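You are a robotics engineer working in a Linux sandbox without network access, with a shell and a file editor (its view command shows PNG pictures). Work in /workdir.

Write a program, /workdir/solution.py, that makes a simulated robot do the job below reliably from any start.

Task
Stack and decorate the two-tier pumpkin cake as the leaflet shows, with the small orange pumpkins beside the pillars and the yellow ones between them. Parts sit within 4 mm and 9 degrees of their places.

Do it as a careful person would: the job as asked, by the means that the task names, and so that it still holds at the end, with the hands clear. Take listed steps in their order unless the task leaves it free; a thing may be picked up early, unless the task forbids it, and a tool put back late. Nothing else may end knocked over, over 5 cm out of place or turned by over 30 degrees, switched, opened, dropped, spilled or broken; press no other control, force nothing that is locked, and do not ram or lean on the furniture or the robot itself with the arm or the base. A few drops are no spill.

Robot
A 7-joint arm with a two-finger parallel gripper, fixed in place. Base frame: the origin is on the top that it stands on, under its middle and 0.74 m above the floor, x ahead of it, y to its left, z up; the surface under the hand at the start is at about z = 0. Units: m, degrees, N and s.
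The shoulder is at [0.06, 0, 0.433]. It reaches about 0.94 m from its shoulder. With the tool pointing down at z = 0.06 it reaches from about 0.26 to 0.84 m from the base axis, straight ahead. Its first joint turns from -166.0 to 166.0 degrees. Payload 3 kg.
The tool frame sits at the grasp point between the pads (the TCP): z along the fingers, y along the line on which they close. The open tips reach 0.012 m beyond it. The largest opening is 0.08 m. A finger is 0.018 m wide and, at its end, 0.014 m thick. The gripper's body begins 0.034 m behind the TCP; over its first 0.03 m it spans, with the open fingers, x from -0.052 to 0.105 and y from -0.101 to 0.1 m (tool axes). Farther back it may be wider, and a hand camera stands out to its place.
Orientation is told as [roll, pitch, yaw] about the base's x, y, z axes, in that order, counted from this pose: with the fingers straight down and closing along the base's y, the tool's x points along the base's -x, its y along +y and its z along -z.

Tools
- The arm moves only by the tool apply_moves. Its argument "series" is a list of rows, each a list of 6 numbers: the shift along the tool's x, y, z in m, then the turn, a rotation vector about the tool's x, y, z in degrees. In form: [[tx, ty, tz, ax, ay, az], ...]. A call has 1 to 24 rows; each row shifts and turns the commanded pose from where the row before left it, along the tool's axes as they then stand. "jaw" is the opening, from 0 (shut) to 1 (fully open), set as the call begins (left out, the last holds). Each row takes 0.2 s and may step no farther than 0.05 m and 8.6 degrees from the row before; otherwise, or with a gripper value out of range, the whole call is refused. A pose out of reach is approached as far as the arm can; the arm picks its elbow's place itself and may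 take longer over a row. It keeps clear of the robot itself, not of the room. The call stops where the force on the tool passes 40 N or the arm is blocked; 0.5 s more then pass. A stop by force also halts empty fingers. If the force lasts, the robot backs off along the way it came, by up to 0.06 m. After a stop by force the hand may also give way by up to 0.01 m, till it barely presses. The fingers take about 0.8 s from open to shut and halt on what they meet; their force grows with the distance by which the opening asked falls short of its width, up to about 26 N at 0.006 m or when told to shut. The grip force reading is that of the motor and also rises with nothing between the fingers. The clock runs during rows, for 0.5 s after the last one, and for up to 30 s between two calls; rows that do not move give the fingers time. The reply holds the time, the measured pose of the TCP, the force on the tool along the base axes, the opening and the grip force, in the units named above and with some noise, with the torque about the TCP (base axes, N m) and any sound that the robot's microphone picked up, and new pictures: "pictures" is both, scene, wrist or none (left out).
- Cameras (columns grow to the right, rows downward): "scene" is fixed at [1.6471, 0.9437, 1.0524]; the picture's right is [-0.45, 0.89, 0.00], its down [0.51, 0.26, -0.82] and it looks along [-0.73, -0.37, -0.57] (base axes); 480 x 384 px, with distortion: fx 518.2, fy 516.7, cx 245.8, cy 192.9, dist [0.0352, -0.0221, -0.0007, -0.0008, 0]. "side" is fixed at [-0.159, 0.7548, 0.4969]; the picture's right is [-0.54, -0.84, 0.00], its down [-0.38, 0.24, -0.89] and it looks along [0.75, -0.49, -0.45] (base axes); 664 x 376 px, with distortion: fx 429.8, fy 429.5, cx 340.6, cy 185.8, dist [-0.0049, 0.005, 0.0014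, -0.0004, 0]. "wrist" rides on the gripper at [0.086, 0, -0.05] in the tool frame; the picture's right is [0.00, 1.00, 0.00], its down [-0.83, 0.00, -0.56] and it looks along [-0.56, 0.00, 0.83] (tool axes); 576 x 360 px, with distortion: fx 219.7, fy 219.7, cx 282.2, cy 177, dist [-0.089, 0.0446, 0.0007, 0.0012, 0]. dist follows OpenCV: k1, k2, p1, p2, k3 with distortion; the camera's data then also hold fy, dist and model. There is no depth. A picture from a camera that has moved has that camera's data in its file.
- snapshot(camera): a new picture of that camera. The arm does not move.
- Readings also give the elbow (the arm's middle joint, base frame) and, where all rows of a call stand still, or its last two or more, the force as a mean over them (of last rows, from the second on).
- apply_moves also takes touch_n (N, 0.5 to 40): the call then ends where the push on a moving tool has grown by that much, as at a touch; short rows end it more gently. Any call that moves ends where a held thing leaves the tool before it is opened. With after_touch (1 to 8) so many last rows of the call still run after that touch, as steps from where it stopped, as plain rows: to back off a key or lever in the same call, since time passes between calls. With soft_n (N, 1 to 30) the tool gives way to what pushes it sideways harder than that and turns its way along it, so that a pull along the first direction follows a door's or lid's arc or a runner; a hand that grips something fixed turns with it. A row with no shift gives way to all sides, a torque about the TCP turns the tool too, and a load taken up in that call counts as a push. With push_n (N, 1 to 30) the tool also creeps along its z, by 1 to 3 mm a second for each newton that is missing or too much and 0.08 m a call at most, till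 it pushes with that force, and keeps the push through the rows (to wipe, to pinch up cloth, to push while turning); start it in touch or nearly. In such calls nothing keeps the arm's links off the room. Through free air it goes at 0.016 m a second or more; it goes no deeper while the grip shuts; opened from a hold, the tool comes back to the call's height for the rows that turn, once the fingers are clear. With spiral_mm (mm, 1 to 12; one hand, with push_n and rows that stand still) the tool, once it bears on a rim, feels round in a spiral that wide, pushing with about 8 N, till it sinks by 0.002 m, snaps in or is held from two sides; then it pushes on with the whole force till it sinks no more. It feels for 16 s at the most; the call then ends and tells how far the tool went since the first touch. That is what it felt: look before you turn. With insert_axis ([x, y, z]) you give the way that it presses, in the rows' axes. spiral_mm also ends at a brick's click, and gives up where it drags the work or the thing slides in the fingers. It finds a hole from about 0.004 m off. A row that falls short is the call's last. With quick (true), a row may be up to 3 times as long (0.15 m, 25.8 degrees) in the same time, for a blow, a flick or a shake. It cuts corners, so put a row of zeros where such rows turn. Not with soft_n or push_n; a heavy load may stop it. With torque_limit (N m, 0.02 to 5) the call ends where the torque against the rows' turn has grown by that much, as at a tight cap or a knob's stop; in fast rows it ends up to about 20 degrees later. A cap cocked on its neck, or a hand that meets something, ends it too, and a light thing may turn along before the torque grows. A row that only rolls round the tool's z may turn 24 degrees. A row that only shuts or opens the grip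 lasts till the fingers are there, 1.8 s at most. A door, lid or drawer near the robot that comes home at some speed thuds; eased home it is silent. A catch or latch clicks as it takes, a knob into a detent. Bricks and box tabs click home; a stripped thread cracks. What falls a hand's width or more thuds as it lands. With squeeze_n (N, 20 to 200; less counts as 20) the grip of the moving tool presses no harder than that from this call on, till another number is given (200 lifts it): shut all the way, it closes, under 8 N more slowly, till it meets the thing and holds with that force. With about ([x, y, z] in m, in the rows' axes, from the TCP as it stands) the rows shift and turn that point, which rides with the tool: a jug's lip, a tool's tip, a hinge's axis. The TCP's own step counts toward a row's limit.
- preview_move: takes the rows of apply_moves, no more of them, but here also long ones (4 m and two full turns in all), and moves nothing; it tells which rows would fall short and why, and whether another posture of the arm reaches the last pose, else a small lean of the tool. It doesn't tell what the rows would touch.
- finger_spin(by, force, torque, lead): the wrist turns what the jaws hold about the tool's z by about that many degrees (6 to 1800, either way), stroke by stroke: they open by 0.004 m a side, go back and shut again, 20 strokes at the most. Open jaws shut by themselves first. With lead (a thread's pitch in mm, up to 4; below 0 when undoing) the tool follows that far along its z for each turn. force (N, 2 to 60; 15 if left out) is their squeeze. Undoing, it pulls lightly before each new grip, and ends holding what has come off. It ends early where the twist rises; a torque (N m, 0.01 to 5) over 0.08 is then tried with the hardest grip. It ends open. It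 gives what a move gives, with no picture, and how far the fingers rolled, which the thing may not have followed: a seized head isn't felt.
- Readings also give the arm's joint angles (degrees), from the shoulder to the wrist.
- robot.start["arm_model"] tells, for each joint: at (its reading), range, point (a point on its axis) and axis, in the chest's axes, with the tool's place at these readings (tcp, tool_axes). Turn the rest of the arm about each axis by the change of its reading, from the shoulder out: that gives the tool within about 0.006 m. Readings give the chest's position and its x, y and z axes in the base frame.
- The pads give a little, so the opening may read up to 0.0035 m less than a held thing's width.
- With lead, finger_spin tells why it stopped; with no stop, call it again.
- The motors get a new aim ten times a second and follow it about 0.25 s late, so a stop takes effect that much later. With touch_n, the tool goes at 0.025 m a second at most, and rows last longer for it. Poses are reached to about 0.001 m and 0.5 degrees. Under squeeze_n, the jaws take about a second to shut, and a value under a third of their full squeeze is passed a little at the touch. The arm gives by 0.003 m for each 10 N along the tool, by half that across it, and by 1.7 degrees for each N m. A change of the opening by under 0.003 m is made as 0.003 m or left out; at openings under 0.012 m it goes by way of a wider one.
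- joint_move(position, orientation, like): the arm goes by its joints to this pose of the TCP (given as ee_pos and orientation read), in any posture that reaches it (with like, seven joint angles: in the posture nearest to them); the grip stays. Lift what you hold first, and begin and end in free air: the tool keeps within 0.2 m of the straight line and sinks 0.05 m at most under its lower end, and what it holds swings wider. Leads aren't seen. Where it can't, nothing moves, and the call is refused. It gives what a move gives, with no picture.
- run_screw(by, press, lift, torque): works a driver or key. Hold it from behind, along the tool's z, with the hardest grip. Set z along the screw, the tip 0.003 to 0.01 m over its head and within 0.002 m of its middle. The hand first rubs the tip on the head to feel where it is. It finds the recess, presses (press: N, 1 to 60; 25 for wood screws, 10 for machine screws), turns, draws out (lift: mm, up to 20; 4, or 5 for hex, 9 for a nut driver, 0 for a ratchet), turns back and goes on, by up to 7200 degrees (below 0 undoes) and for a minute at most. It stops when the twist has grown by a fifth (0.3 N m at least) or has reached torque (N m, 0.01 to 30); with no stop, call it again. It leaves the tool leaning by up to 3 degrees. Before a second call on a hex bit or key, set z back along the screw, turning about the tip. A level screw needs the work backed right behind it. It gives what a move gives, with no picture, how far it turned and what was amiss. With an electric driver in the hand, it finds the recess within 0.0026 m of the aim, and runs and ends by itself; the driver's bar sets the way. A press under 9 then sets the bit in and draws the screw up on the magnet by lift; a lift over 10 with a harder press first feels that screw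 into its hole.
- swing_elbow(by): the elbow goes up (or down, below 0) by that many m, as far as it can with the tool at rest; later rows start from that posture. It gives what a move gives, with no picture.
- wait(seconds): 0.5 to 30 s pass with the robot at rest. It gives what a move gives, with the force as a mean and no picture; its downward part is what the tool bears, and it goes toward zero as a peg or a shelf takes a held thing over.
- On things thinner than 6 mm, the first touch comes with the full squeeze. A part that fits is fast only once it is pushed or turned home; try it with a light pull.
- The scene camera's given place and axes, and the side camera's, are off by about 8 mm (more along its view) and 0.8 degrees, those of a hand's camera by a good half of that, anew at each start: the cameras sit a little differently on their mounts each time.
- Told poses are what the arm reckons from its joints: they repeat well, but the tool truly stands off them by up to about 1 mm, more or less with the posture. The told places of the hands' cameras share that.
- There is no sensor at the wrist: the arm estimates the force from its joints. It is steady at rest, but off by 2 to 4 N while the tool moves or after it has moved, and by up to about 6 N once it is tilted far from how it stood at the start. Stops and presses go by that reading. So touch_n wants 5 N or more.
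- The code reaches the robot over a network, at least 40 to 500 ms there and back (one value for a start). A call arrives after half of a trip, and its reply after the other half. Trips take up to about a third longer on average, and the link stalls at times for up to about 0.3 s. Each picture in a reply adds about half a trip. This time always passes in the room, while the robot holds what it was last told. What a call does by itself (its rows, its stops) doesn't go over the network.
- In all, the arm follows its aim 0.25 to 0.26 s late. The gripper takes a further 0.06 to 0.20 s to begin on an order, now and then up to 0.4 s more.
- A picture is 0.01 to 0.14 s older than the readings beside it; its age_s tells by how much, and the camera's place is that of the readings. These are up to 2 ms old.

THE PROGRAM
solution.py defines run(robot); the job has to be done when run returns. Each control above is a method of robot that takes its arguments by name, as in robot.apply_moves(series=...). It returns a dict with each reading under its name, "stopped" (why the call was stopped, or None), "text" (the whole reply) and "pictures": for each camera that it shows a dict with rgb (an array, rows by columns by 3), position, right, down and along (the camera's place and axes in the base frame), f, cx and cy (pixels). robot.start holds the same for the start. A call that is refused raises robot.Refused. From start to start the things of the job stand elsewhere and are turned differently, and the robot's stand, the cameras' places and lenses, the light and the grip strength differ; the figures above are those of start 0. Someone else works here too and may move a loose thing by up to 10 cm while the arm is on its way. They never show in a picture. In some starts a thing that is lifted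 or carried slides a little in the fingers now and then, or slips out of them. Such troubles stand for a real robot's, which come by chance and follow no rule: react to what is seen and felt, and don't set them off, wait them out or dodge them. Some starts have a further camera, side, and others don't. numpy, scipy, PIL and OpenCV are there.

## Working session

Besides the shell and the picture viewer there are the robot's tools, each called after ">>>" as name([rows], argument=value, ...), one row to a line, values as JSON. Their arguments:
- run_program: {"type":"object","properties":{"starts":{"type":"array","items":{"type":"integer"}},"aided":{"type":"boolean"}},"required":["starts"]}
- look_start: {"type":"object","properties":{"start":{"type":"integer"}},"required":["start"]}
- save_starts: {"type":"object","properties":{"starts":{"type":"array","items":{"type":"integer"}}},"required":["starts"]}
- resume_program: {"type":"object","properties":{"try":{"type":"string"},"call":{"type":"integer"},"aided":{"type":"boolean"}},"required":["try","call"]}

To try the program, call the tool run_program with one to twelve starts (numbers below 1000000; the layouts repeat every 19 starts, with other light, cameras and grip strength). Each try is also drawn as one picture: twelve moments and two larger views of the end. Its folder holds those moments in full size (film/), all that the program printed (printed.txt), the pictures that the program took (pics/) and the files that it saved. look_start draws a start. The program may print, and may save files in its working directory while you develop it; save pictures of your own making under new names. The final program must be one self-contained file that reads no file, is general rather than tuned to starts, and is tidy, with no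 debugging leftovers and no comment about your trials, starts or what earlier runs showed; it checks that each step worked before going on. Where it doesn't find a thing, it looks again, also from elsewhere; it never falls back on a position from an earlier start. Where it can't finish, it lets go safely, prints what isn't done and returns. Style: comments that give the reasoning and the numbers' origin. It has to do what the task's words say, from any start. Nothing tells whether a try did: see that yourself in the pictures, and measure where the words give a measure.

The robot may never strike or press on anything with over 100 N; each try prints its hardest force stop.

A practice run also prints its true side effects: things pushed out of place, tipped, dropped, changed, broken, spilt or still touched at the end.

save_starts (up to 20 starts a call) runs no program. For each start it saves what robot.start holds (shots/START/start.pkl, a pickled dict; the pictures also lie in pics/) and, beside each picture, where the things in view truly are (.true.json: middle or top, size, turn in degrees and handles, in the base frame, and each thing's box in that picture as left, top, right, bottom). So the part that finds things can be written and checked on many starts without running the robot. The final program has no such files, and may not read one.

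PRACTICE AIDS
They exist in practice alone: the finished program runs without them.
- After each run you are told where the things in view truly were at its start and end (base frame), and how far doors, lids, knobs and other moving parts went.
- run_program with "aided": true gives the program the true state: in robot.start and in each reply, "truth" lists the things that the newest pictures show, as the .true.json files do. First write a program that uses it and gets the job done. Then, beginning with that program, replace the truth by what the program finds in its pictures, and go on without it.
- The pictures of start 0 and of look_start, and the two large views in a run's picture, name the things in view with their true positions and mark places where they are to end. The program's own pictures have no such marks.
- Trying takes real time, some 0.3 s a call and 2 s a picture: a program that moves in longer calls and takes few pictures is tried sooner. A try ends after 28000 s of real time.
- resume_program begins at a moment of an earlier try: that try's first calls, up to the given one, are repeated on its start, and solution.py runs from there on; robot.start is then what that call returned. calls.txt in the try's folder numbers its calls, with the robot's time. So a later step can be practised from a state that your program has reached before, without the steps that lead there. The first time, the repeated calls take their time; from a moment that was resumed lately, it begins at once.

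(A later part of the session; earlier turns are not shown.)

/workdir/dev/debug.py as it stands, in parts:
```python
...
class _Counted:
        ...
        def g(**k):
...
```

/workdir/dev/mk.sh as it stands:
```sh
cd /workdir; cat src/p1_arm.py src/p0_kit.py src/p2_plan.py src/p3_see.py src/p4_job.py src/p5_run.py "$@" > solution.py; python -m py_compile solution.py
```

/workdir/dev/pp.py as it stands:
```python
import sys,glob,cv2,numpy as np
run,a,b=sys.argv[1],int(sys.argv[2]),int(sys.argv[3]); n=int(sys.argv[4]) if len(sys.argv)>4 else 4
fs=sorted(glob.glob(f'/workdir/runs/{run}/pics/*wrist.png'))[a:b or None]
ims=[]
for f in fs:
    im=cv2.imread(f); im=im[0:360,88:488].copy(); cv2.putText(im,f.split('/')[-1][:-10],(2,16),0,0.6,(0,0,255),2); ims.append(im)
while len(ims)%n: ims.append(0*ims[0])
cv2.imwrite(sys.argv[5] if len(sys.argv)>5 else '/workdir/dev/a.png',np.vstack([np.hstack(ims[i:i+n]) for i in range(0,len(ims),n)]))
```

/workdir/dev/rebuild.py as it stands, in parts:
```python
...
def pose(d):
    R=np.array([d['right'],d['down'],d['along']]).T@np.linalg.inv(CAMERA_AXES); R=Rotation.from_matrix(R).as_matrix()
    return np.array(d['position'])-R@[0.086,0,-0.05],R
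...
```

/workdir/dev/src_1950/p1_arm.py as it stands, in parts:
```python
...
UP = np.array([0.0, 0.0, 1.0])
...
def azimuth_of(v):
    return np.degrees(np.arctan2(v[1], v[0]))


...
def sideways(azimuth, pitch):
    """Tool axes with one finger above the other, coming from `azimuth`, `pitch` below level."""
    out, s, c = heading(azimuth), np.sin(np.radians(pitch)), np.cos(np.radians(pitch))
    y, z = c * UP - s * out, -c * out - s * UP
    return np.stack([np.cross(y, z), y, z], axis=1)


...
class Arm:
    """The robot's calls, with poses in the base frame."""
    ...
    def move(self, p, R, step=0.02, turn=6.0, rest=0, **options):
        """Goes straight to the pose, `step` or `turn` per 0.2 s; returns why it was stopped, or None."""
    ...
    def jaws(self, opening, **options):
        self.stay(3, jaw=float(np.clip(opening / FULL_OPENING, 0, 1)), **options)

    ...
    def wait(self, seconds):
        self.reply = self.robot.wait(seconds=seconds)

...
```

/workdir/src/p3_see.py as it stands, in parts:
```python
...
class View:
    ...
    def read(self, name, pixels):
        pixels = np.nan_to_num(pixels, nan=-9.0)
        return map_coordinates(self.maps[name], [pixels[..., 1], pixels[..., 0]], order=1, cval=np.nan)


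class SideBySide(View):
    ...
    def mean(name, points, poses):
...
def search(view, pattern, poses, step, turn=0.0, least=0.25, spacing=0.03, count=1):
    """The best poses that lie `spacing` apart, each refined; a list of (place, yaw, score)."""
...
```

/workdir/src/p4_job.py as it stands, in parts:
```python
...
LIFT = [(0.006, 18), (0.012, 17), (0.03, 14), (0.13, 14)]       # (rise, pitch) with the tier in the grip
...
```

```bash
cd /workdir; cat runs/230_start401/log.txt | cut -c1-330; tail -28 runs/230_start401/all.txt | cut -c1-110
```

```text
  777 c0 {'name': 'large sugar pumpkin', 'centre': [0.31, 0.099, 0.02], 'size': [0.044, 0.044, 0.054], 'yaw': 158.0, 'tilt': 84, 'foot_top_z': [-0.013, 0.054]}
  777 c0 check_holders False 1
  805 c9 find_fallen large pumpkin (array([310.6,  99.2,  21. ]), 'err', array([-0.6, -0.2, -1. ]), 'tilt', 85, 84, 'share', np.float64(0.86))
  826 c18 pick_up 0.0432 61 [32.9 -6.2 18.4]
  862 c36 locate_cake [464.2 255.    0. ] 29.9
  871 c42 come_over (array([-2.5, -0.8,  3.8]), 1) slid [ 2.1  1.  -2.7] [0. 0. 0.]
  876 c45 before {'name': 'large sugar pumpkin', 'centre': [0.463, 0.258, 0.216], 'size': [0.044, 0.044, 0.054], 'yaw': -106.0, 'tilt': 1, 'foot_top_z': [0.189, 0.244]} tip [464.2 255.  181. ] lean 60.88478786004471 [-0.9  0.2 -0.5]
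  892 c55 after {'name': 'large sugar pumpkin', 'centre': [0.463, 0.259, 0.201], 'size': [0.044, 0.044, 0.054], 'yaw': -106.0, 'tilt': 0, 'foot_top_z': [0.174, 0.228]}
  892 c56    STOP apply_moves stopped in row 3: the force on the tool changed by as much as was aske [0.5, 2.2, -2.1]
  896 c57 TROUBLE in set_in the large pumpkin stuck in its hole pic 6
  898 c58 back_off 
  909 c65 overview [467.9 247.5   0. ] [413.  67.   0.] [135, 145]
  913 c68 locate_cake [464.5 255.5   0. ] 29.9
  926 c78 look_at_boards [] 1 False pics 10
  952 c94 locate_cake [464.6 255.3   0. ] 29.9
  961 c100 come_over (array([-1. , -0.2,  0.9]), 6) slid [2.6 1.2 2. ] [0. 0. 0.]
  967 c104 before {'name': 'large sugar pumpkin', 'centre': [0.464, 0.257, 0.216], 'size': [0.044, 0.044, 0.054], 'yaw': -97.0, 'tilt': 6, 'foot_top_z': [0.187, 0.246]} tip [464.6 255.3 181. ] lean 60.88478786004471 [-0.9  0.2 -0.5]
  983 c114 after {'name': 'large sugar pumpkin', 'centre': [0.464, 0.257, 0.201], 'size': [0.044, 0.044, 0.054], 'yaw': -97.0, 'tilt': 6, 'foot_top_z': [0.171, 0.231]}
  992 c119 set_in [-0.6  0.7] [0.161, 0.215] 0
  992 c119 {'name': 'large sugar pumpkin', 'centre': [0.464, 0.256, 0.188], 'size': [0.044, 0.044, 0.054], 'yaw': -97.0, 'tilt': 0, 'foot_top_z': [0.161, 0.215]}
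92 joint 0  949.1 [0.449, 0.2877, 0.2944] [8.8, 12.5, 121.0] [1.6, 0.8, -0.8] 0.0427 18.8  [40, 6, 0, 131, -13
93 joint 0  950.5 [0.4409, 0.2963, 0.3359] [0.2, 18.1, 119.9] [1.9, 1.4, -0.1] 0.0427 19.6  [42, -1, 1, 135, -
94 apply 1  951.6 [0.4408, 0.2961, 0.3356] [0.0, 18.1, 119.9] [1.8, 1.1, -0.2] 0.0427 19.8  [42, -1, 1, 135, -
95 joint 0  953.8 [0.4501, 0.2884, 0.2941] [9.2, 13.7, 121.7] [0.6, 0.0, 0.6] 0.0427 19.2  [40, 6, 0, 131, -15
96 joint 0  955.2 [0.4558, 0.2801, 0.2533] [17.1, 7.1, 122.2] [1.3, -0.3, -0.7] 0.0427 19.4  [37, 14, 0, 127, 
97 joint 0  956.8 [0.4693, 0.2639, 0.253] [27.6, -11.3, 121.3] [0.4, 0.1, -2.7] 0.0427 18.9  [28, 20, 2, 117, 
98 joint 0  958.4 [0.4844, 0.2482, 0.2529] [30.6, -34.8, 118.5] [0.2, 2.2, -4.7] 0.0427 19.1  [20, 26, 1, 111,
99 joint 0  960.0 [0.4989, 0.2322, 0.2531] [20.1, -59.4, 122.6] [0.8, 2.8, -6.2] 0.0427 19.5  [12, 32, 1, 108,
100 apply 1  961.1 [0.4987, 0.2323, 0.2528] [20.2, -59.4, 122.6] [0.8, 2.7, -6.5] 0.0427 19.7  [12, 32, 1, 108
101 apply 5  963.4 [0.4662, 0.256, 0.242] [20.2, -59.4, 122.6] [1.6, 2.0, -5.3] 0.0427 19.2  [14, 29, 2, 114, 
102 apply 2  964.7 [0.4667, 0.2562, 0.2301] [20.1, -59.4, 122.6] [1.8, 1.4, -4.4] 0.0427 20.1  [13, 31, 3, 114
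103 apply 1  965.9 [0.4666, 0.2561, 0.2302] [20.2, -59.4, 122.6] [1.7, 1.6, -4.6] 0.0427 19.2  [13, 31, 2, 114
104 apply 1  967.0 [0.4662, 0.2576, 0.2298] [20.2, -59.4, 122.6] [2.1, 1.2, -4.7] 0.0427 19.3  [14, 31, 3, 114
105 apply 4  969.3 [0.4663, 0.2575, 0.2249] [20.2, -59.4, 122.6] [1.9, 2.0, -4.8] 0.0427 18.9  [14, 31, 3, 114
106 apply 3  970.8 [0.4663, 0.2575, 0.2239] [20.2, -59.4, 122.6] [1.6, 2.1, -4.7] 0.0427 19.7  [14, 32, 3, 114
107 apply 3  972.3 [0.4662, 0.2575, 0.2227] [20.2, -59.4, 122.6] [1.7, 2.4, -4.9] 0.0427 19.3  [14, 32, 3, 114
108 apply 3  973.9 [0.4664, 0.2574, 0.2221] [20.2, -59.4, 122.6] [1.6, 2.0, -5.0] 0.0427 19.1  [14, 32, 3, 114
109 apply 3  975.4 [0.4665, 0.2577, 0.2213] [20.2, -59.4, 122.6] [1.7, 2.2, -3.4] 0.0427 18.8  [13, 32, 3, 114
110 apply 3  976.9 [0.4663, 0.2574, 0.2203] [20.2, -59.4, 122.5] [1.7, 1.9, -2.6] 0.0427 19.5  [13, 32, 3, 114
111 apply 3  978.4 [0.4666, 0.2574, 0.2195] [20.2, -59.4, 122.6] [1.6, 1.7, -2.2] 0.0427 18.9  [13, 32, 3, 113
112 apply 3  979.9 [0.4667, 0.2573, 0.2178] [20.2, -59.3, 122.6] [1.5, 1.8, -3.6] 0.0427 19.3  [13, 32, 3, 113
113 apply 3  981.4 [0.4668, 0.257, 0.216] [20.2, -59.4, 122.5] [1.4, 1.9, -1.9] 0.0427 19.7  [13, 32, 3, 113, 
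114 apply 3  983.0 [0.467, 0.2572, 0.2142] [20.1, -59.3, 122.6] [2.1, 1.7, -4.6] 0.0427 19.3  [13, 33, 3, 113,
115 apply 8  986.0 [0.4668, 0.2573, 0.2057] [20.0, -59.3, 122.7] [2.8, 1.0, -4.7] 0.0427 19.7  [13, 34, 3, 113
116 apply 3 jaw 0.0560 987.8 [0.4669, 0.2572, 0.2056] [20.1, -59.3, 122.6] [1.2, 2.1, -4.5] 0.0557 0.1  [13, 3
117 apply 3  989.3 [0.4883, 0.2432, 0.2193] [20.2, -59.3, 122.6] [0.2, 2.1, -5.4] 0.0557 0.1  [12, 34, 2, 109,
118 apply 2  990.6 [0.4879, 0.2445, 0.2496] [20.1, -59.3, 122.6] [1.0, 1.4, -6.5] 0.0557 0.1  [12, 31, 3, 110,
119 apply 1  991.7 [0.4879, 0.2444, 0.2495] [20.1, -59.3, 122.6] [0.8, 1.5, -6.4] 0.0557 0.1  [12, 31, 3, 110,
```

```bash
cd /workdir; python - <<'E'
import glob,re
for f in sorted(glob.glob('runs/[12][0-9][0-9]_*/log.txt')):
    if int(f[5:8])<150: continue
    L=open(f).read().split('\n'); 
    for i,l in enumerate(L):
        if ' pick_up ' in l and 'TROUBLE' not in l:
            k=[x for x in L[:i] if 'find_fallen' in x and 'TROUBLE' not in x][-1]
            if 'pumpkin' not in k: continue
            out=[]
            for x in L[i+1:]:
                if 'come_over (' in x: out.append('err'+re.sub(r'\s','',re.search(r'array\((\[.*?\])\), (\d+)',x).group(0)[6:]))
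                elif 'MISS' in x: out.append('M')
                elif 'TROUBLE' in x: out.append('T:'+x.split('TROUBLE in ')[1][:45])
                elif ' set_in ' in x: out.append('SET '+x.split('set_in')[1][:50]); break
                elif 'find_fallen' in x: break
            print(f[5:17],k.split('find_fallen ')[1][:6],l.split('pick_up')[1][:36],' '.join(out)[:170])
E
python dev/pp.py 229_start400 -44 -8 6 dev/a.png; python -c "
import cv2; i=cv2.imread('/workdir/dev/a.png'); cv2.imwrite('/workdir/dev/a.png',cv2.resize(i,None,fx=0.62,fy=0.62,interpolation=cv2.INTER_AREA))"
```

```text
181_start1/l orange  0.0238 -90 [-32.   -0.    2.8] err[-1.1,-0.3,1.1]),0 SET  [-0.7 -0.3] [0.058, 0.102] 0
184_start1/l yellow  0.0241 65 [29.  -0.  16.6] T:come_over there is no free way to the hole pi T:come_over there is no free way to the hole pi
185_start1/l yellow  0.0241 59 [27.4  0.  19.5] err[-2.,-0.7,2.8]),1 M M SET  [-0.7  0.8] [0.058, 0.102] 0
187_start9/l orange  0.0239 -58 [-27.1   0.2  18.9] err[-0.1,0.1,0.9]),1 SET  [-0.3  0. ] [0.058, 0.102] 0
202_start233 large   0.0429 41 [24.   0.3 35.3] err[-1.1,0.7,0.9]),3 SET  [-1.4  0.3] [0.161, 0.215] 0
204_start249 orange  0.024 -42 [-21.3  -0.7  26.2] err[0.3,0.3,1.7]),0 SET  [0.7 0.8] [0.058, 0.102] 0
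209_start271 large   0.0431 -60 [-33.1  -4.8  24.4] err[-0.8,1.4,1.1]),1 SET  [-0.7 -1.4] [0.161, 0.215] 0
218_start298 yellow  0.0242 23 [12.5 -0.2 29.8] err[1.2,-0.2,-0.]),1 SET  [ 0.2 -0.3] [0.058, 0.102] 0
218_start298 large   0.0429 48 [28.   0.1 24.6] err[-1.,0.1,-0.3]),9 T:set_in the large pumpkin stuck in its hole pi
219_start298 large   0.0434 12 [ 7.7 -5.  36.8] err[-1.3,-0.6,1.4]),1 SET  [ 1.1 -0.2] [0.161, 0.215] 0
220_start320 yellow  0.0245 -34 [-17.6   4.8  29. ] err[2.4,0.3,1.7]),2 M SET  [0.3 1.2] [0.058, 0.102] 0
221_start331 large   0.043 42 [25.1  0.2 28.4] err[-0.5,-0.2,0.3]),1 SET  [ 1.5 -1.7] [0.161, 0.215] 0
222_start324 yellow  0.0243 -41 [-21.1  -0.2  26.4] err[-0.9,-0.2,2.1]),2 SET  [-0.   1.2] [0.058, 0.102] 0
230_start401 large   0.0432 61 [32.9 -6.2 18.4] err[-2.5,-0.8,3.8]),1 T:set_in the large pumpkin stuck in its hole pi err[-1.,-0.2,0.9]),6 SET  [-0.6  0.7] [0.161, 0.215] 0
```

View /workdir/dev/a.png

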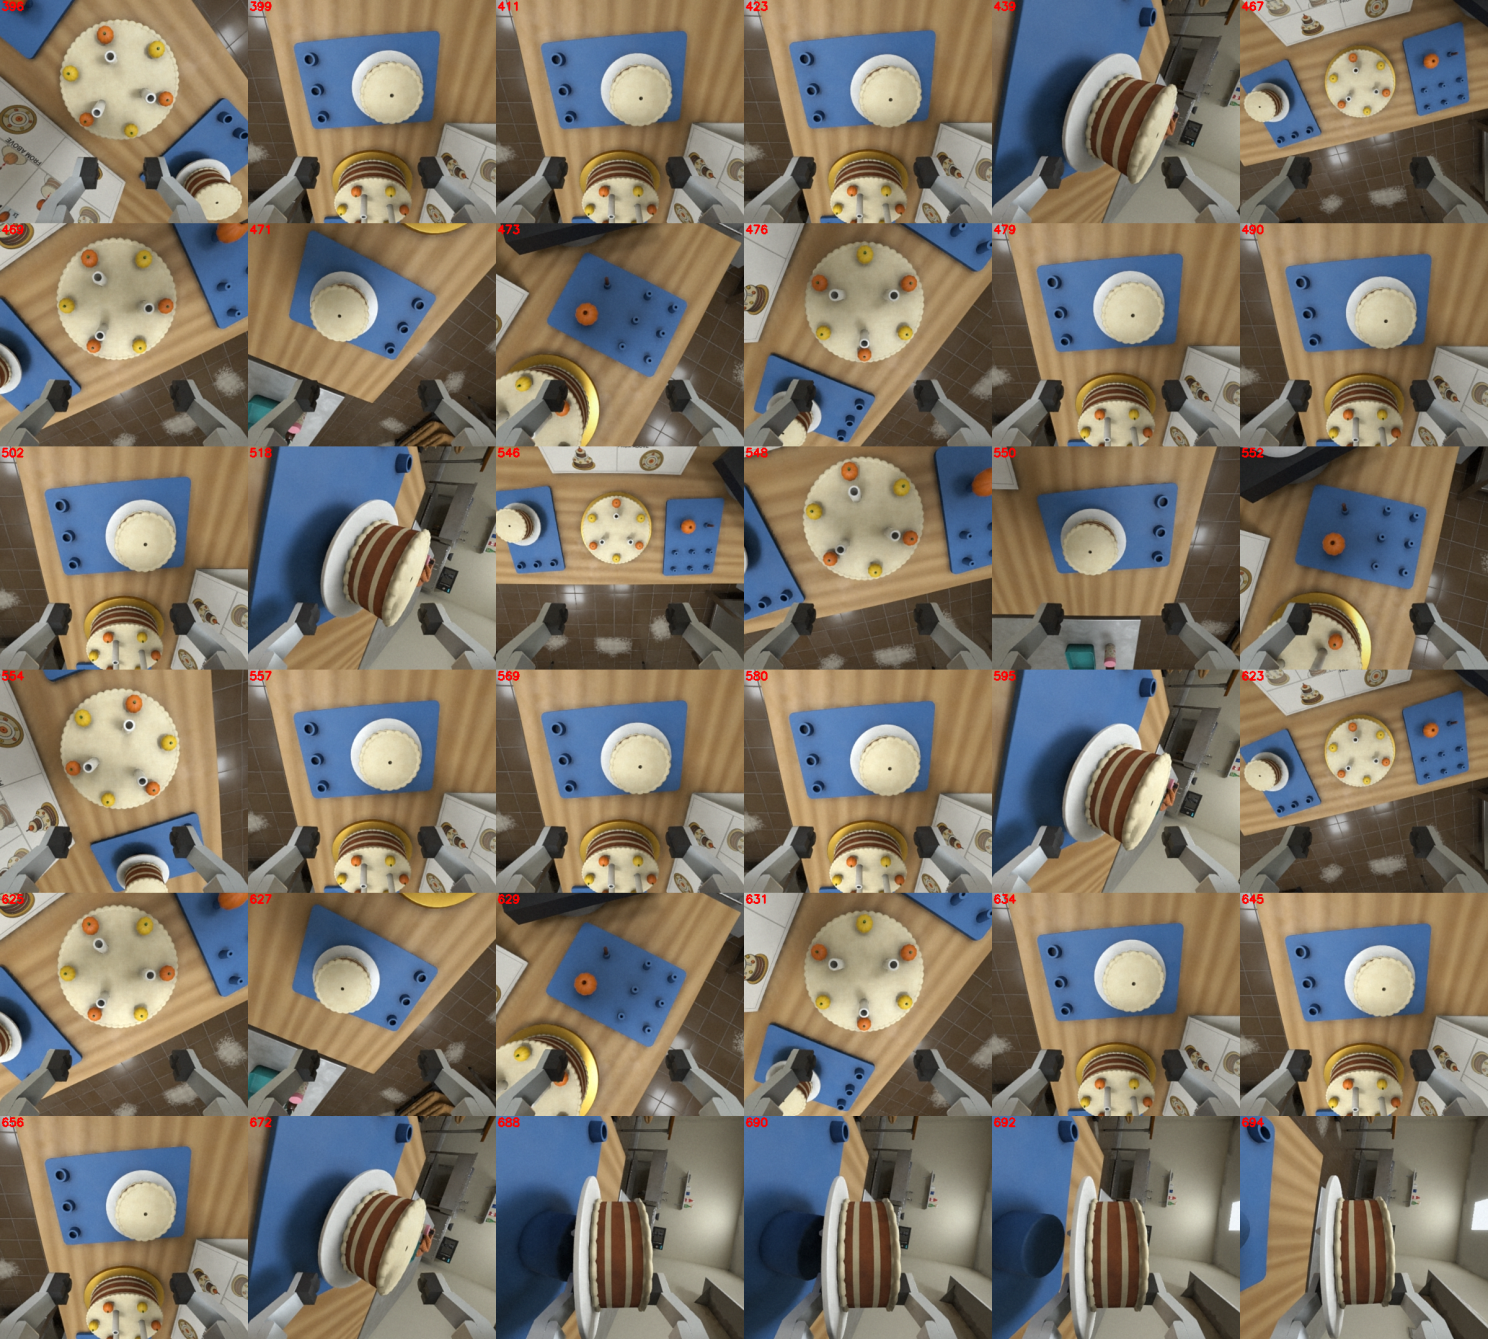

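```bash
cd /workdir; cat > solution.py <<'E'
def run(robot):
    def j(o,rows=3,**k):
        r=robot.apply_moves(series=[[0.0]*6]*rows,jaw=o/0.08,**k); return r
    out=[]
    for o in (59.0,59.1,59.2,59.3,59.4,59.5,59.6,59.7,59.8,59.9,59.1,59.2):
        a=j(0.066)['grip_width']; r=j(o/1e3); out.append((o,round(r['grip_width']*1e3,1),round(a*1e3,1)))
    print(out)
    j(0.066); r=j(0.0468); print(r['grip_width'],r['grip_force'],r['stopped']); r=robot.wait(seconds=1); print(r['grip_width'],r['grip_force'])
E
```

```text
(no output)
```

>>> resume_program(try="223_start345", call=376, aided=true)

```text
start 345: the program ran to its end; ended at 694 s after 27 calls; force stops 0; side effects: cake upper is still touched; picture: runs/231_start345/film.png
truly, at the start (base frame, m): cake pillar middle [0.659, 0.374, 0.07], turned -175.0 degrees; cake pillar middle [0.724, 0.38, 0.07], turned -175.0 degrees; cake pillar middle [0.789, 0.385, 0.07], turned -175.0 degrees; small sugar pumpkin middle [0.244, 0.382, 0.036], turned -170.0 degrees; small sugar pumpkin middle [0.18, 0.371, 0.036], turned -170.0 degrees; small sugar pumpkin middle [0.191, 0.307, 0.036], turned -170.0 degrees; small sugar pumpkin middle [0.255, 0.318, 0.036], turned -170.0 degrees; small sugar pumpkin middle [0.116, 0.36, 0.036], turned -170.0 degrees; small sugar pumpkin middle [0.127, 0.296, 0.036], turned -170.0 degrees; small cake tier middle [0.736, 0.23, 0.073], turned -175.0 degrees; large sugar pumpkin middle [0.247, 0.22, 0.041], turned -170.0 degrees; cinnamon stick middle [0.164, 0.206, 0.032], turned -170.0 degrees; cake leaflet middle [0.487, -0.025, 0.133], turned -176.0 degrees; large cake tier middle [0.465, 0.255, 0.039], turned -180.0 degrees
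truly, at the end (base frame, m): cake pillar middle [0.504, 0.278, 0.07], turned -126.0 degrees; cake pillar middle [0.426, 0.278, 0.07], turned -118.0 degrees; cake pillar middle [0.465, 0.21, 0.07], turned -106.0 degrees; small sugar pumpkin middle [0.535, 0.295, 0.08], turned 135.0 degrees; small sugar pumpkin middle [0.465, 0.336, 0.08], turned -166.0 degrees; small sugar pumpkin middle [0.465, 0.173, 0.08], turned -5.0 degrees; small sugar pumpkin middle [0.395, 0.215, 0.08], turned 161.0 degrees; small sugar pumpkin middle [0.395, 0.296, 0.08], turned -109.0 degrees; small sugar pumpkin middle [0.536, 0.214, 0.08], turned 161.0 degrees; small cake tier middle [0.751, 0.24, 0.074], turned -176.0 degrees; large sugar pumpkin middle [0.247, 0.22, 0.041], turned -170.0 degrees; cinnamon stick middle [0.164, 0.206, 0.032], turned -170.0 degrees; tier board middle [0.734, 0.265, 0.026], turned -175.0 degrees; large cake tier middle [0.465, 0.255, 0.039], turned 180.0 degrees; cake leaflet middle [0.487, -0.025, 0.133], turned -176.0 degrees
[(59.0, 59.1, 66.0), (59.1, 59.4, 66.3), (59.2, 59.7, 66.6), (59.3, 58.8, 65.7), (59.4, 59.1, 66.0), (59.5, 59.4, 66.3), (59.6, 59.7, 66.6), (59.7, 60.0, 65.7), (59.8, 60.0, 66.0), (59.9, 60.3, 66.3), (59.1, 59.4, 66.6), (59.2, 59.7, 65.7)]
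0.045 5.5 stopped in row 2: the held thing left the tool; the commanded pose is now the measured one
0.045 5.1
```

```bash
cd /workdir; python - <<'E'
import glob,re
rows=[]
for f in sorted(glob.glob('runs/2[012]*/all.txt')):
    L=open(f).read().split('\n')
    for i,l in enumerate(L[:-3]):
        if ' wait ' in L[i+1] and 'jaw 0.04' in l:
            def wf(l):
                m=re.search(r'\] ([\d.]+) ([\d.]+) ',l); return round(float(m[1])*1e3,1),float(m[2])
            o=float(re.search(r'jaw ([\d.]+)',l)[1])*1e3
            cal=[(round(float(re.search(r'jaw ([\d.]+)',x)[1])*1e3,1),wf(x)[0]) for x in L[max(0,i-30):i] if 'jaw 0.04' in x]
            k=max(n for n in range(max(0,i-30),i) if 'jaw 0.08' in L[n])
            op=[wf(x)[0] for x in L[k:i]]
            F=sum(wf(x)[1] for x in L[i+1:i+8])/7
            st=re.search(r"'strength': ([\d.]+)",open(sorted(glob.glob(f[:-7]+'state*take_tier*'))[0]).read())
            lo=min(c[1] for c in cal); hi=max(c[1] for c in cal)
            rows.append(('STOP' if 'stopped' in l else '    ',f[5:17],'o %.1f lo-o %.1f hi-o %.1f w-o %.1f F %.1f S %s pred %.1f'%(o,lo-o,hi-o,wf(L[i+1])[0]-o,F,st[1],F/float(st[1])*6),'open',op[0],op[-1]))
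for r in sorted(rows,reverse=True)[:40]: print(*r)
E
```

```text
STOP 223_start345 o 47.1 lo-o -0.6 hi-o 0.6 w-o 0.0 F 1.9 S 31.1 pred 0.4 open 79.5 79.8
STOP 223_start345 o 45.4 lo-o -0.4 hi-o 0.5 w-o 0.5 F 2.0 S 31.1 pred 0.4 open 80.1 80.1
STOP 223_start345 o 43.1 lo-o -0.5 hi-o 0.4 w-o -1.1 F 4.5 S 31.1 pred 0.9 open 79.5 79.8
STOP 223_start334 o 47.4 lo-o -0.3 hi-o 0.5 w-o -1.0 F 3.9 S 20.8 pred 1.1 open 80.2 80.2
STOP 221_start326 o 47.1 lo-o -0.4 hi-o 0.6 w-o -1.7 F 5.2 S 30.7 pred 1.0 open 79.7 79.8
STOP 218_start291 o 47.4 lo-o -0.3 hi-o 0.6 w-o -0.9 F 3.7 S 35.9 pred 0.6 open 80.1 80.1
STOP 217_start285 o 47.3 lo-o -0.4 hi-o 0.6 w-o -1.2 F 4.2 S 20.4 pred 1.2 open 79.9 79.9
     223_start344 o 47.4 lo-o -0.4 hi-o 0.6 w-o 0.8 F 2.9 S 24.7 pred 0.7 open 80.0 80.0
     223_start343 o 47.4 lo-o -0.4 hi-o 0.7 w-o 0.9 F 2.6 S 22.6 pred 0.7 open 80.0 80.0
     223_start342 o 47.4 lo-o -0.4 hi-o 0.6 w-o 0.3 F 2.7 S 40.8 pred 0.4 open 80.0 80.0
     223_start341 o 47.4 lo-o -0.4 hi-o 0.6 w-o 0.6 F 3.3 S 33.1 pred 0.6 open 79.9 79.9
     223_start340 o 47.4 lo-o -0.3 hi-o 0.6 w-o 0.6 F 3.1 S 35.4 pred 0.5 open 80.0 80.0
     223_start339 o 47.4 lo-o -0.4 hi-o 0.6 w-o 0.4 F 2.7 S 39.4 pred 0.4 open 79.9 79.9
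     223_start338 o 47.4 lo-o -0.3 hi-o 0.7 w-o 0.7 F 2.9 S 25.3 pred 0.7 open 80.1 80.1
     223_start337 o 47.1 lo-o -0.3 hi-o 0.5 w-o 0.5 F 2.9 S 41.9 pred 0.4 open 79.6 79.8
     223_start336 o 47.4 lo-o -0.4 hi-o 0.7 w-o 0.7 F 2.7 S 27.3 pred 0.6 open 79.9 79.9
     223_start335 o 47.3 lo-o -0.4 hi-o 0.6 w-o 0.6 F 3.4 S 38.1 pred 0.5 open 79.9 80.0
     221_start333 o 47.3 lo-o -0.3 hi-o 0.4 w-o 0.4 F 3.2 S 41.8 pred 0.5 open 79.9 79.9
     221_start332 o 47.1 lo-o -0.3 hi-o 0.6 w-o 1.1 F 2.9 S 22.8 pred 0.8 open 79.7 79.9
     221_start331 o 47.4 lo-o -0.4 hi-o 0.6 w-o 0.8 F 3.0 S 23.5 pred 0.8 open 80.0 80.0
     221_start330 o 47.3 lo-o -0.4 hi-o 0.6 w-o 0.6 F 3.2 S 36.8 pred 0.5 open 79.9 80.0
     221_start329 o 47.4 lo-o -0.4 hi-o 0.6 w-o 0.9 F 3.2 S 22.9 pred 0.8 open 80.0 80.0
     221_start328 o 47.4 lo-o -0.4 hi-o 0.6 w-o 0.7 F 3.2 S 26.8 pred 0.7 open 80.0 80.0
     221_start327 o 47.4 lo-o -0.4 hi-o 0.5 w-o 0.8 F 2.6 S 20.7 pred 0.7 open 79.9 79.9
     221_start325 o 47.0 lo-o -0.4 hi-o 0.5 w-o 1.3 F 2.9 S 19.6 pred 0.9 open 79.6 80.0
     221_start323 o 47.4 lo-o -0.4 hi-o 0.6 w-o 0.9 F 2.8 S 22.9 pred 0.7 open 80.0 80.0
     221_start322 o 46.9 lo-o -0.5 hi-o 0.6 w-o 0.6 F 3.5 S 35.0 pred 0.6 open 79.4 79.8
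     220_start321 o 47.4 lo-o -0.4 hi-o 0.6 w-o 0.3 F 2.8 S 35.1 pred 0.5 open 79.9 79.9
     220_start320 o 47.4 lo-o -0.4 hi-o 0.6 w-o 0.4 F 2.5 S 35.1 pred 0.4 open 80.0 80.0
     220_start319 o 47.1 lo-o -0.3 hi-o 0.6 w-o 0.6 F 2.9 S 35.4 pred 0.5 open 79.7 79.7
     220_start318 o 47.4 lo-o -0.5 hi-o 0.7 w-o 0.5 F 3.1 S 32.1 pred 0.6 open 80.0 80.0
     220_start317 o 47.4 lo-o -0.2 hi-o 0.6 w-o 0.6 F 3.2 S 32.9 pred 0.6 open 80.0 80.0
     220_start316 o 47.4 lo-o -0.2 hi-o 0.5 w-o 0.8 F 3.1 S 29.5 pred 0.6 open 79.9 79.9
     220_start315 o 47.2 lo-o -0.5 hi-o 0.6 w-o 0.6 F 3.1 S 32.1 pred 0.6 open 79.9 79.9
     220_start314 o 47.4 lo-o -0.4 hi-o 0.6 w-o 0.4 F 2.6 S 35.1 pred 0.4 open 80.0 80.0
     220_start313 o 47.4 lo-o -0.3 hi-o 0.6 w-o 0.2 F 2.6 S 42.6 pred 0.4 open 80.0 80.0
     220_start312 o 47.4 lo-o -0.2 hi-o 0.5 w-o 0.5 F 2.9 S 37.8 pred 0.5 open 79.9 79.9
     220_start311 o 47.4 lo-o -0.7 hi-o 0.5 w-o 0.5 F 3.2 S 44.2 pred 0.4 open 79.8 80.2
     220_start310 o 47.4 lo-o -0.5 hi-o 0.5 w-o 0.9 F 2.6 S 23.5 pred 0.7 open 80.1 80.1
     218_start299 o 47.4 lo-o -0.4 hi-o 0.7 w-o 0.3 F 3.1 S 41.2 pred 0.5 open 79.9 79.9
```

```bash
cd /workdir; python - <<'E'
import glob,re,numpy as np
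rows=[]
for f in sorted(glob.glob('runs/2[012]*/all.txt')):
    L=open(f).read().split('\n')
    t=lambda l: float(re.search(r' ([\d.]+) \[',l)[1])
    w=lambda l: float(re.search(r'\] ([\d.]+) ([\d.]+) ',l)[1])*1e3
    for i,l in enumerate(L[:-8]):
        if ' wait ' in L[i+1] and 'jaw 0.04' in l:
            still=(t(L[i+7])-t(L[i+1]))/6
            k=[n for n in range(max(0,i-30),i) if 'jaw 0.04' in L[n]]
            cl=np.mean([t(L[n])-t(L[n-1]) for n in k[1:]]); op=np.mean([t(L[n+1])-t(L[n]) for n in k])
            k2=[n for n in range(1,i) if 'jaw 0.0000' in L[n]]
            ws=[w(L[n]) for n in k2]
            fs=[float(re.search(r'\] ([\d.]+) ([\d.]+) ',L[n])[2]) for n in k2]
            q=len(set(round(w(x)%0.9,1) for x in L[:i] if x))
            rows.append(('STOP' if 'stopped' in l else '    ',f[5:17],still,cl-still,op-still,np.median(ws[:3]),np.median(ws[3:]),np.median(fs[3:]),np.std([float(re.search(r'\] ([\d.]+) ([\d.]+) ',x)[2]) for x in L[i+1:i+8]]),q))
            break
for r in rows:
    if r[0]=='STOP': print(r[:2],np.round(r[2:],2))
A=np.array([r[2:] for r in rows if r[0]!='STOP']); print(len(A)); print(np.nanpercentile(A,[0,10,50,90,100],axis=0).round(2))
E
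grep -c "left th" runs/22[013]_*/all.txt | tr '\n' ' ' | sed 's/runs.//g;s/.all.txt//g'
```

```text
('STOP', '217_start285') [ 0.87  0.76  0.81 15.7  24.2  20.85  0.46  9.  ]
('STOP', '218_start291') [ 0.92  0.81  0.8  15.6  24.3  17.55  0.41  4.  ]
('STOP', '221_start326') [ 0.95  0.77  0.79 15.3  24.15 17.8   0.1   9.  ]
('STOP', '223_start334') [ 0.75  0.72  0.83 14.8  24.1  20.75  0.26  9.  ]
('STOP', '223_start345') [ 1.13  0.77  0.81 15.3  24.3  18.3   0.24  4.  ]
104
[[ 0.75  0.7   0.72 14.2  23.8  15.95  0.11  4.  ]
 [ 0.77  0.75  0.76 14.6  23.9  17.51  0.18  6.3 ]
 [ 0.9   0.79  0.8  15.1  24.1  20.12  0.26  9.  ]
 [ 1.08  0.85  0.84 15.57 24.3  37.17  0.35 10.  ]
 [ 1.25  0.92  0.9  15.7  24.5  44.2   0.47 10.  ]]
220_start310:0 220_start311:0 220_start312:0 220_start313:0 220_start314:0 220_start315:0 220_start316:0 220_start317:0 220_start318:0 220_start319:0 220_start320:1 220_start321:0 221_start322:0 221_start323:0 221_start324:1 221_start325:0 221_start326:1 221_start327:0 221_start328:1 221_start329:0 221_start330:0 221_start331:1 221_start332:0 221_start333:0 223_start334:1 223_start335:0 223_start336:0 223_start337:0 223_start338:0 223_start339:0 223_start340:0 223_start341:0 223_start342:0 223_start343:0 223_start344:0 223_start345:3 
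```

```bash
cd /workdir; python - <<'E'
import glob,re,numpy as np
rows=[]
for f in sorted(glob.glob('runs/2[012]*/all.txt')):
    L=open(f).read().split('\n'); G=open(f[:-7]+'log.txt').read().split('\n')
    for i,l in enumerate(L[:-8]):
        if ' wait ' in L[i+1] and 'jaw 0.04' in l:
            c=int(l.split()[0]); num=lambda s:[float(x) for x in re.findall(r'-?\d+\.?\d*',s)]
            m=[g for g in G if ' measure_tier ' in g and 'TROUBLE' not in g and int(g.split()[1][1:])<c][-1]
            s=[g for g in G if ' sight_held_tier ' in g and 'TROUBLE' not in g][0]
            a=num(m.split('measure_tier')[1]); b=num(s.split('sight_held_tier')[1])
            p=num(L[i-1]); p1=num(L[i-2]); pose=num(re.search(r'\[.*?\] \[.*?\]',L[i-1])[0])
            from scipy.spatial.transform import Rotation as Ro
            R=Ro.from_euler('xyz',pose[3:],degrees=True).as_matrix()@np.diag([-1,1,-1]); z=R[:,2]; h=z[:2]/np.linalg.norm(z[:2]); n=np.array([-h[1],h[0]])
            d=np.array(a[4:6])-pose[:2]
            rows.append(('STOP' if 'stopped' in l else '    ',f[5:17],np.hypot(*a[:2]),d@h*1e3,d@n*1e3,pose[2]*1e3,np.degrees(np.arcsin(-z[2])),np.degrees(np.arcsin(R[2,0])),*b[:6],b[6]))
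            break
np.set_printoptions(suppress=True,linewidth=200)
print('overhang ahead side z pitch roll | middle | axis | offset')
for r in rows:
    if r[0]=='STOP': print(r[1],np.round(r[2:],1))
A=np.array([r[2:] for r in rows if r[0]!='STOP']); print(np.nanpercentile(A,[0,10,50,90,100],axis=0).round(1))
E
```

```text
overhang ahead side z pitch roll | middle | axis | offset
217_start285 [  6.2  23.4  -2.1  96.1  19.7  -0.2  -0.3 -26.5  42.8  -0.3  57.3   0.1  60. ]
218_start291 [  7.8  20.8   1.2  96.   19.5  -0.2   0.1 -27.2  38.8  -0.1  57.3   0.7  60. ]
221_start326 [  7.3  22.9   1.9  95.8  19.5   0.1  -0.1 -27.   38.6   0.   57.3   0.2  60. ]
223_start334 [  8.1  21.8   2.   96.1  19.4   0.2   0.6 -27.3  38.1   0.1  57.3   1.2  60. ]
223_start345 [  7.1  22.2  -0.1  95.1  19.6   0.1   0.  -27.5  39.4  -0.   57.3   0.9  60. ]
[[  6.1  18.5  -1.5  94.4  19.3  -0.3  -1.1 -29.5  37.   -0.3  57.2   0.1  60. ]
 [  6.8  19.7  -1.   95.   19.4  -0.2  -0.4 -27.5  38.   -0.2  57.3   0.3  60. ]
 [  7.9  21.3   0.5  95.7  19.6   0.    0.3 -27.1  39.2  -0.1  57.3   0.8  60. ]
 [  9.1  22.6   1.8  96.2  19.7   0.2   0.9 -26.7  40.8   0.1  57.3   1.   69. ]
 [  9.7  23.8   3.   97.   19.9   0.3   1.4 -26.3  42.6   0.4  57.3   3.8  76. ]]
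```

```bash
cd /workdir; cat > solution.py <<'E'
def run(robot):
    def j(o,rows=[[0.0]*6]*3,**k):
        r=robot.apply_moves(series=rows,jaw=o/0.08,**k); return r
    def c(tag,o,**k):
        r=j(o,**k); r2=robot.wait(seconds=1); print(tag,o,r['grip_width'],r['grip_force'],(r['stopped'] or '')[:16],'|',r2['grip_width'],r2['grip_force']); j(0.064,squeeze_n=200)
    def m(row,n=2):
        robot.apply_moves(series=[[x/n for x in row]]*n)
    c('plain',0.0565)
    c('plain',0.0545)
    c('plain',0.0530)
    c('moving',0.0503,rows=[[0,0.00002,0,0,0,0]]*6)
    c('sq200',0.0503,squeeze_n=199)
    c('sq20',0.0503,squeeze_n=20)
    m([0,0.004,0.002,0,0,0]); c('up4',0.0503)
    m([0,-0.008,0,0,0,0]); c('down4',0.0503)
E
```

```text
(no output)
```

>>> resume_program(try="223_start345", call=376, aided=true)

```text
start 345: the program ran to its end; ended at 691 s after 26 calls; force stops 1, the hardest at 40 N; side effects: cake tier board is still touched; cake upper is still touched; picture: runs/232_start345/film.png
truly, at the start (base frame, m): cake pillar middle [0.659, 0.374, 0.07], turned -175.0 degrees; cake pillar middle [0.724, 0.38, 0.07], turned -175.0 degrees; cake pillar middle [0.789, 0.385, 0.07], turned -175.0 degrees; small sugar pumpkin middle [0.244, 0.382, 0.036], turned -170.0 degrees; small sugar pumpkin middle [0.18, 0.371, 0.036], turned -170.0 degrees; small sugar pumpkin middle [0.191, 0.307, 0.036], turned -170.0 degrees; small sugar pumpkin middle [0.255, 0.318, 0.036], turned -170.0 degrees; small sugar pumpkin middle [0.116, 0.36, 0.036], turned -170.0 degrees; small sugar pumpkin middle [0.127, 0.296, 0.036], turned -170.0 degrees; small cake tier middle [0.736, 0.23, 0.073], turned -175.0 degrees; large sugar pumpkin middle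 [0.247, 0.22, 0.041], turned -170.0 degrees; cinnamon stick middle [0.164, 0.206, 0.032], turned -170.0 degrees; cake leaflet middle [0.487, -0.025, 0.133], turned -176.0 degrees; large cake tier middle [0.465, 0.255, 0.039], turned -180.0 degrees
truly, at the end (base frame, m): cake pillar middle [0.504, 0.278, 0.07], turned -126.0 degrees; cake pillar middle [0.426, 0.278, 0.07], turned -118.0 degrees; cake pillar middle [0.465, 0.21, 0.07], turned -106.0 degrees; small sugar pumpkin middle [0.535, 0.295, 0.08], turned 135.0 degrees; small sugar pumpkin middle [0.465, 0.336, 0.08], turned -166.0 degrees; small sugar pumpkin middle [0.465, 0.173, 0.08], turned -5.0 degrees; small sugar pumpkin middle [0.395, 0.215, 0.08], turned 161.0 degrees; small sugar pumpkin middle [0.395, 0.296, 0.08], turned -109.0 degrees; small sugar pumpkin middle [0.536, 0.214, 0.08], turned 161.0 degrees; small cake tier middle [0.758, 0.244, 0.075], turned -176.0 degrees; large sugar pumpkin middle [0.247, 0.22, 0.041], turned -170.0 degrees; cinnamon stick middle [0.164, 0.206, 0.032], turned -170.0 degrees; tier board middle [0.734, 0.265, 0.026], turned -175.0 degrees; large cake tier middle [0.465, 0.255, 0.039], turned 180.0 degrees; cake leaflet middle [0.487, -0.025, 0.133], turned -176.0 degrees
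plain 0.0565 0.057 0.3  | 0.057 0.6
plain 0.0545 0.0543 0.9  | 0.0543 0.9
plain 0.053 0.0528 1.1 stopped in row 3 | 0.0528 1.7
moving 0.0503 0.048 3.0 stopped in row 2 | 0.0501 1.6
sq200 0.0503 0.048 2.3 stopped in row 2 | 0.0498 1.3
sq20 0.0503 0.0486 2.7 stopped in row 2 | 0.0486 3.1
up4 0.0503 0.0492 2.0 stopped in row 2 | 0.0492 2.0
down4 0.0503 0.0549 0.1 stopped in row 1 | 0.0546 0.0
```

```bash
cd /workdir; cat > dev/e1.py <<'E'
def run(robot):
    arm=Arm(robot); az=azimuth_of(-arm.R[:,2]); p0=arm.p
    def show(tag):
        t=[t for t in robot.snapshot(camera='wrist')['truth'] if t['name']=='small cake tier'][0]
        print(tag,np.round(arm.R.T@(np.array(t['centre'])-arm.p)*1e3,1),t['tilt'],t['size'],arm.width,arm.squeeze,arm.reply['stopped'])
    show('before'); arm.jaws(0.04712); show('closed'); arm.wait(1.5); show('waited')
    for rise,pitch in LIFT:
        arm.move(p0+rise*UP,sideways(az,pitch),step=0.003 if rise<0.1 else 0.01,turn=1.5); show(rise)
    arm.move(p0+0.14*UP-[0.1,0,0],sideways(az+20,14),step=0.005,turn=1.7); show('carried'); arm.wait(10); show('later')
E
sh dev/mk.sh dev/e1.py
```

```text
(no output)
```

>>> resume_program(try="223_start345", call=376, aided=true)

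```text
start 345: the program ran to its end; ended at 681 s after 17 calls; force stops 0; side effects: cake upper is still touched; picture: runs/233_start345/film.png
truly, at the start (base frame, m): cake pillar middle [0.659, 0.374, 0.07], turned -175.0 degrees; cake pillar middle [0.724, 0.38, 0.07], turned -175.0 degrees; cake pillar middle [0.789, 0.385, 0.07], turned -175.0 degrees; small sugar pumpkin middle [0.244, 0.382, 0.036], turned -170.0 degrees; small sugar pumpkin middle [0.18, 0.371, 0.036], turned -170.0 degrees; small sugar pumpkin middle [0.191, 0.307, 0.036], turned -170.0 degrees; small sugar pumpkin middle [0.255, 0.318, 0.036], turned -170.0 degrees; small sugar pumpkin middle [0.116, 0.36, 0.036], turned -170.0 degrees; small sugar pumpkin middle [0.127, 0.296, 0.036], turned -170.0 degrees; small cake tier middle [0.736, 0.23, 0.073], turned -175.0 degrees; large sugar pumpkin middle [0.247, 0.22, 0.041], turned -170.0 degrees; cinnamon stick middle [0.164, 0.206, 0.032], turned -170.0 degrees; cake leaflet middle [0.487, -0.025, 0.133], turned -176.0 degrees; large cake tier middle [0.465, 0.255, 0.039], turned -180.0 degrees
truly, at the end (base frame, m): cake pillar middle [0.504, 0.278, 0.07], turned -126.0 degrees; cake pillar middle [0.426, 0.278, 0.07], turned -118.0 degrees; cake pillar middle [0.465, 0.21, 0.07], turned -106.0 degrees; small sugar pumpkin middle [0.535, 0.295, 0.08], turned 135.0 degrees; small sugar pumpkin middle [0.465, 0.336, 0.08], turned -166.0 degrees; small sugar pumpkin middle [0.465, 0.173, 0.08], turned -5.0 degrees; small sugar pumpkin middle [0.395, 0.215, 0.08], turned 161.0 degrees; small sugar pumpkin middle [0.395, 0.296, 0.08], turned -109.0 degrees; small sugar pumpkin middle [0.536, 0.214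, 0.08], turned 161.0 degrees; small cake tier middle [0.634, 0.243, 0.218], turned -156.0 degrees; large sugar pumpkin middle [0.247, 0.22, 0.041], turned -170.0 degrees; cinnamon stick middle [0.164, 0.206, 0.032], turned -170.0 degrees; large cake tier middle [0.465, 0.255, 0.039], turned 180.0 degrees; tier board middle [0.733, 0.265, 0.026], turned -175.0 degrees; cake leaflet middle [0.487, -0.025, 0.133], turned -176.0 degrees
before [ 0.3 -8.8 32.2] 5 [0.136, 0.136, 0.066] 0.0798 0.8 None
closed [ 0.4 -5.  39.7] 18 [0.136, 0.136, 0.066] 0.0465 3.6 stopped in row 2: the held thing left the tool; the commanded pose is now the measured one
waited [ 0.4 -5.1 39.5] 18 [0.136, 0.136, 0.066] 0.0465 4.3 None
0.006 [ 0.6 -6.9 40.2] 19 [0.136, 0.136, 0.066] 0.0468 4.9 None
0.012 [ 0.5 -7.1 39.7] 18 [0.136, 0.136, 0.066] 0.0468 4.8 None
0.03 [ 0.5 -7.4 40.2] 15 [0.136, 0.136, 0.066] 0.0468 4.7 None
0.13 [ 0.6 -6.7 40. ] 15 [0.136, 0.136, 0.066] 0.0468 5.0 None
carried [ 0.2 -6.6 39.7] 15 [0.136, 0.136, 0.066] 0.0468 4.6 None
later [ 0.3 -6.4 39.4] 15 [0.136, 0.136, 0.066] 0.0468 4.8 None
```

```bash
cd /workdir; sed -i "s/    show('before'); arm.jaws(0.04712); show('closed')/    arm.jaws(0.0471); show('closed')/" dev/e1.py; sh dev/mk.sh dev/e1.py
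```

```text
(no output)
```

>>> resume_program(try="223_start345", call=376, aided=true)

```text
start 345: the program ran to its end; ended at 679 s after 16 calls; force stops 0; side effects: none; picture: runs/234_start345/film.png
truly, at the start (base frame, m): cake pillar middle [0.659, 0.374, 0.07], turned -175.0 degrees; cake pillar middle [0.724, 0.38, 0.07], turned -175.0 degrees; cake pillar middle [0.789, 0.385, 0.07], turned -175.0 degrees; small sugar pumpkin middle [0.244, 0.382, 0.036], turned -170.0 degrees; small sugar pumpkin middle [0.18, 0.371, 0.036], turned -170.0 degrees; small sugar pumpkin middle [0.191, 0.307, 0.036], turned -170.0 degrees; small sugar pumpkin middle [0.255, 0.318, 0.036], turned -170.0 degrees; small sugar pumpkin middle [0.116, 0.36, 0.036], turned -170.0 degrees; small sugar pumpkin middle [0.127, 0.296, 0.036], turned -170.0 degrees; small cake tier middle [0.736, 0.23, 0.073], turned -175.0 degrees; large sugar pumpkin middle [0.247, 0.22, 0.041], turned -170.0 degrees; cinnamon stick middle [0.164, 0.206, 0.032], turned -170.0 degrees; cake leaflet middle [0.487, -0.025, 0.133], turned -176.0 degrees; large cake tier middle [0.465, 0.255, 0.039], turned -180.0 degrees
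truly, at the end (base frame, m): cake pillar middle [0.504, 0.278, 0.07], turned -126.0 degrees; cake pillar middle [0.426, 0.278, 0.07], turned -118.0 degrees; cake pillar middle [0.465, 0.21, 0.07], turned -106.0 degrees; small sugar pumpkin middle [0.535, 0.295, 0.08], turned 135.0 degrees; small sugar pumpkin middle [0.465, 0.336, 0.08], turned -166.0 degrees; small sugar pumpkin middle [0.465, 0.173, 0.08], turned -5.0 degrees; small sugar pumpkin middle [0.395, 0.215, 0.08], turned 161.0 degrees; small sugar pumpkin middle [0.395, 0.296, 0.08], turned -109.0 degrees; small sugar pumpkin middle [0.536, 0.214, 0.08], turned 161.0 degrees; small cake tier middle [0.816, 0.247, 0.05], turned -152.0 degrees; large sugar pumpkin middle [0.247, 0.22, 0.041], turned -170.0 degrees; cinnamon stick middle [0.164, 0.206, 0.032], turned -170.0 degrees; large cake tier middle [0.465, 0.255, 0.039], turned 180.0 degrees; tier board middle [0.733, 0.265, 0.026], turned -175.0 degrees; cake leaflet middle [0.487, -0.025, 0.133], turned -176.0 degrees
closed [-0.1 -6.3 40.6] 17 [0.136, 0.136, 0.066] 0.0426 16.5 stopped in row 3: the held thing left the tool; the commanded pose is now the measured one
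waited [ 0.2 -4.6 41.5] 18 [0.136, 0.136, 0.066] 0.0471 1.3 None
0.006 [-0.5 -7.9 43.3] 22 [0.136, 0.136, 0.066] 0.0477 3.2 None
0.012 [ -0.2 -13.   44.9] 27 [0.136, 0.136, 0.066] 0.048 3.7 None
0.03 [-16.5 -40.3 109.7] 29 [0.136, 0.136, 0.066] 0.0468 0.0 stopped in row 5: the held thing left the tool; the commanded pose is now the measured one
0.13 [ -31.6 -144.2  144.5] 27 [0.136, 0.136, 0.066] 0.0468 0.0 None
carried [-144.9 -144.1  186.9] 27 [0.136, 0.136, 0.066] 0.0468 0.1 None
later [-144.8 -144.2  186.7] 27 [0.136, 0.136, 0.066] 0.0468 0.1 None
```

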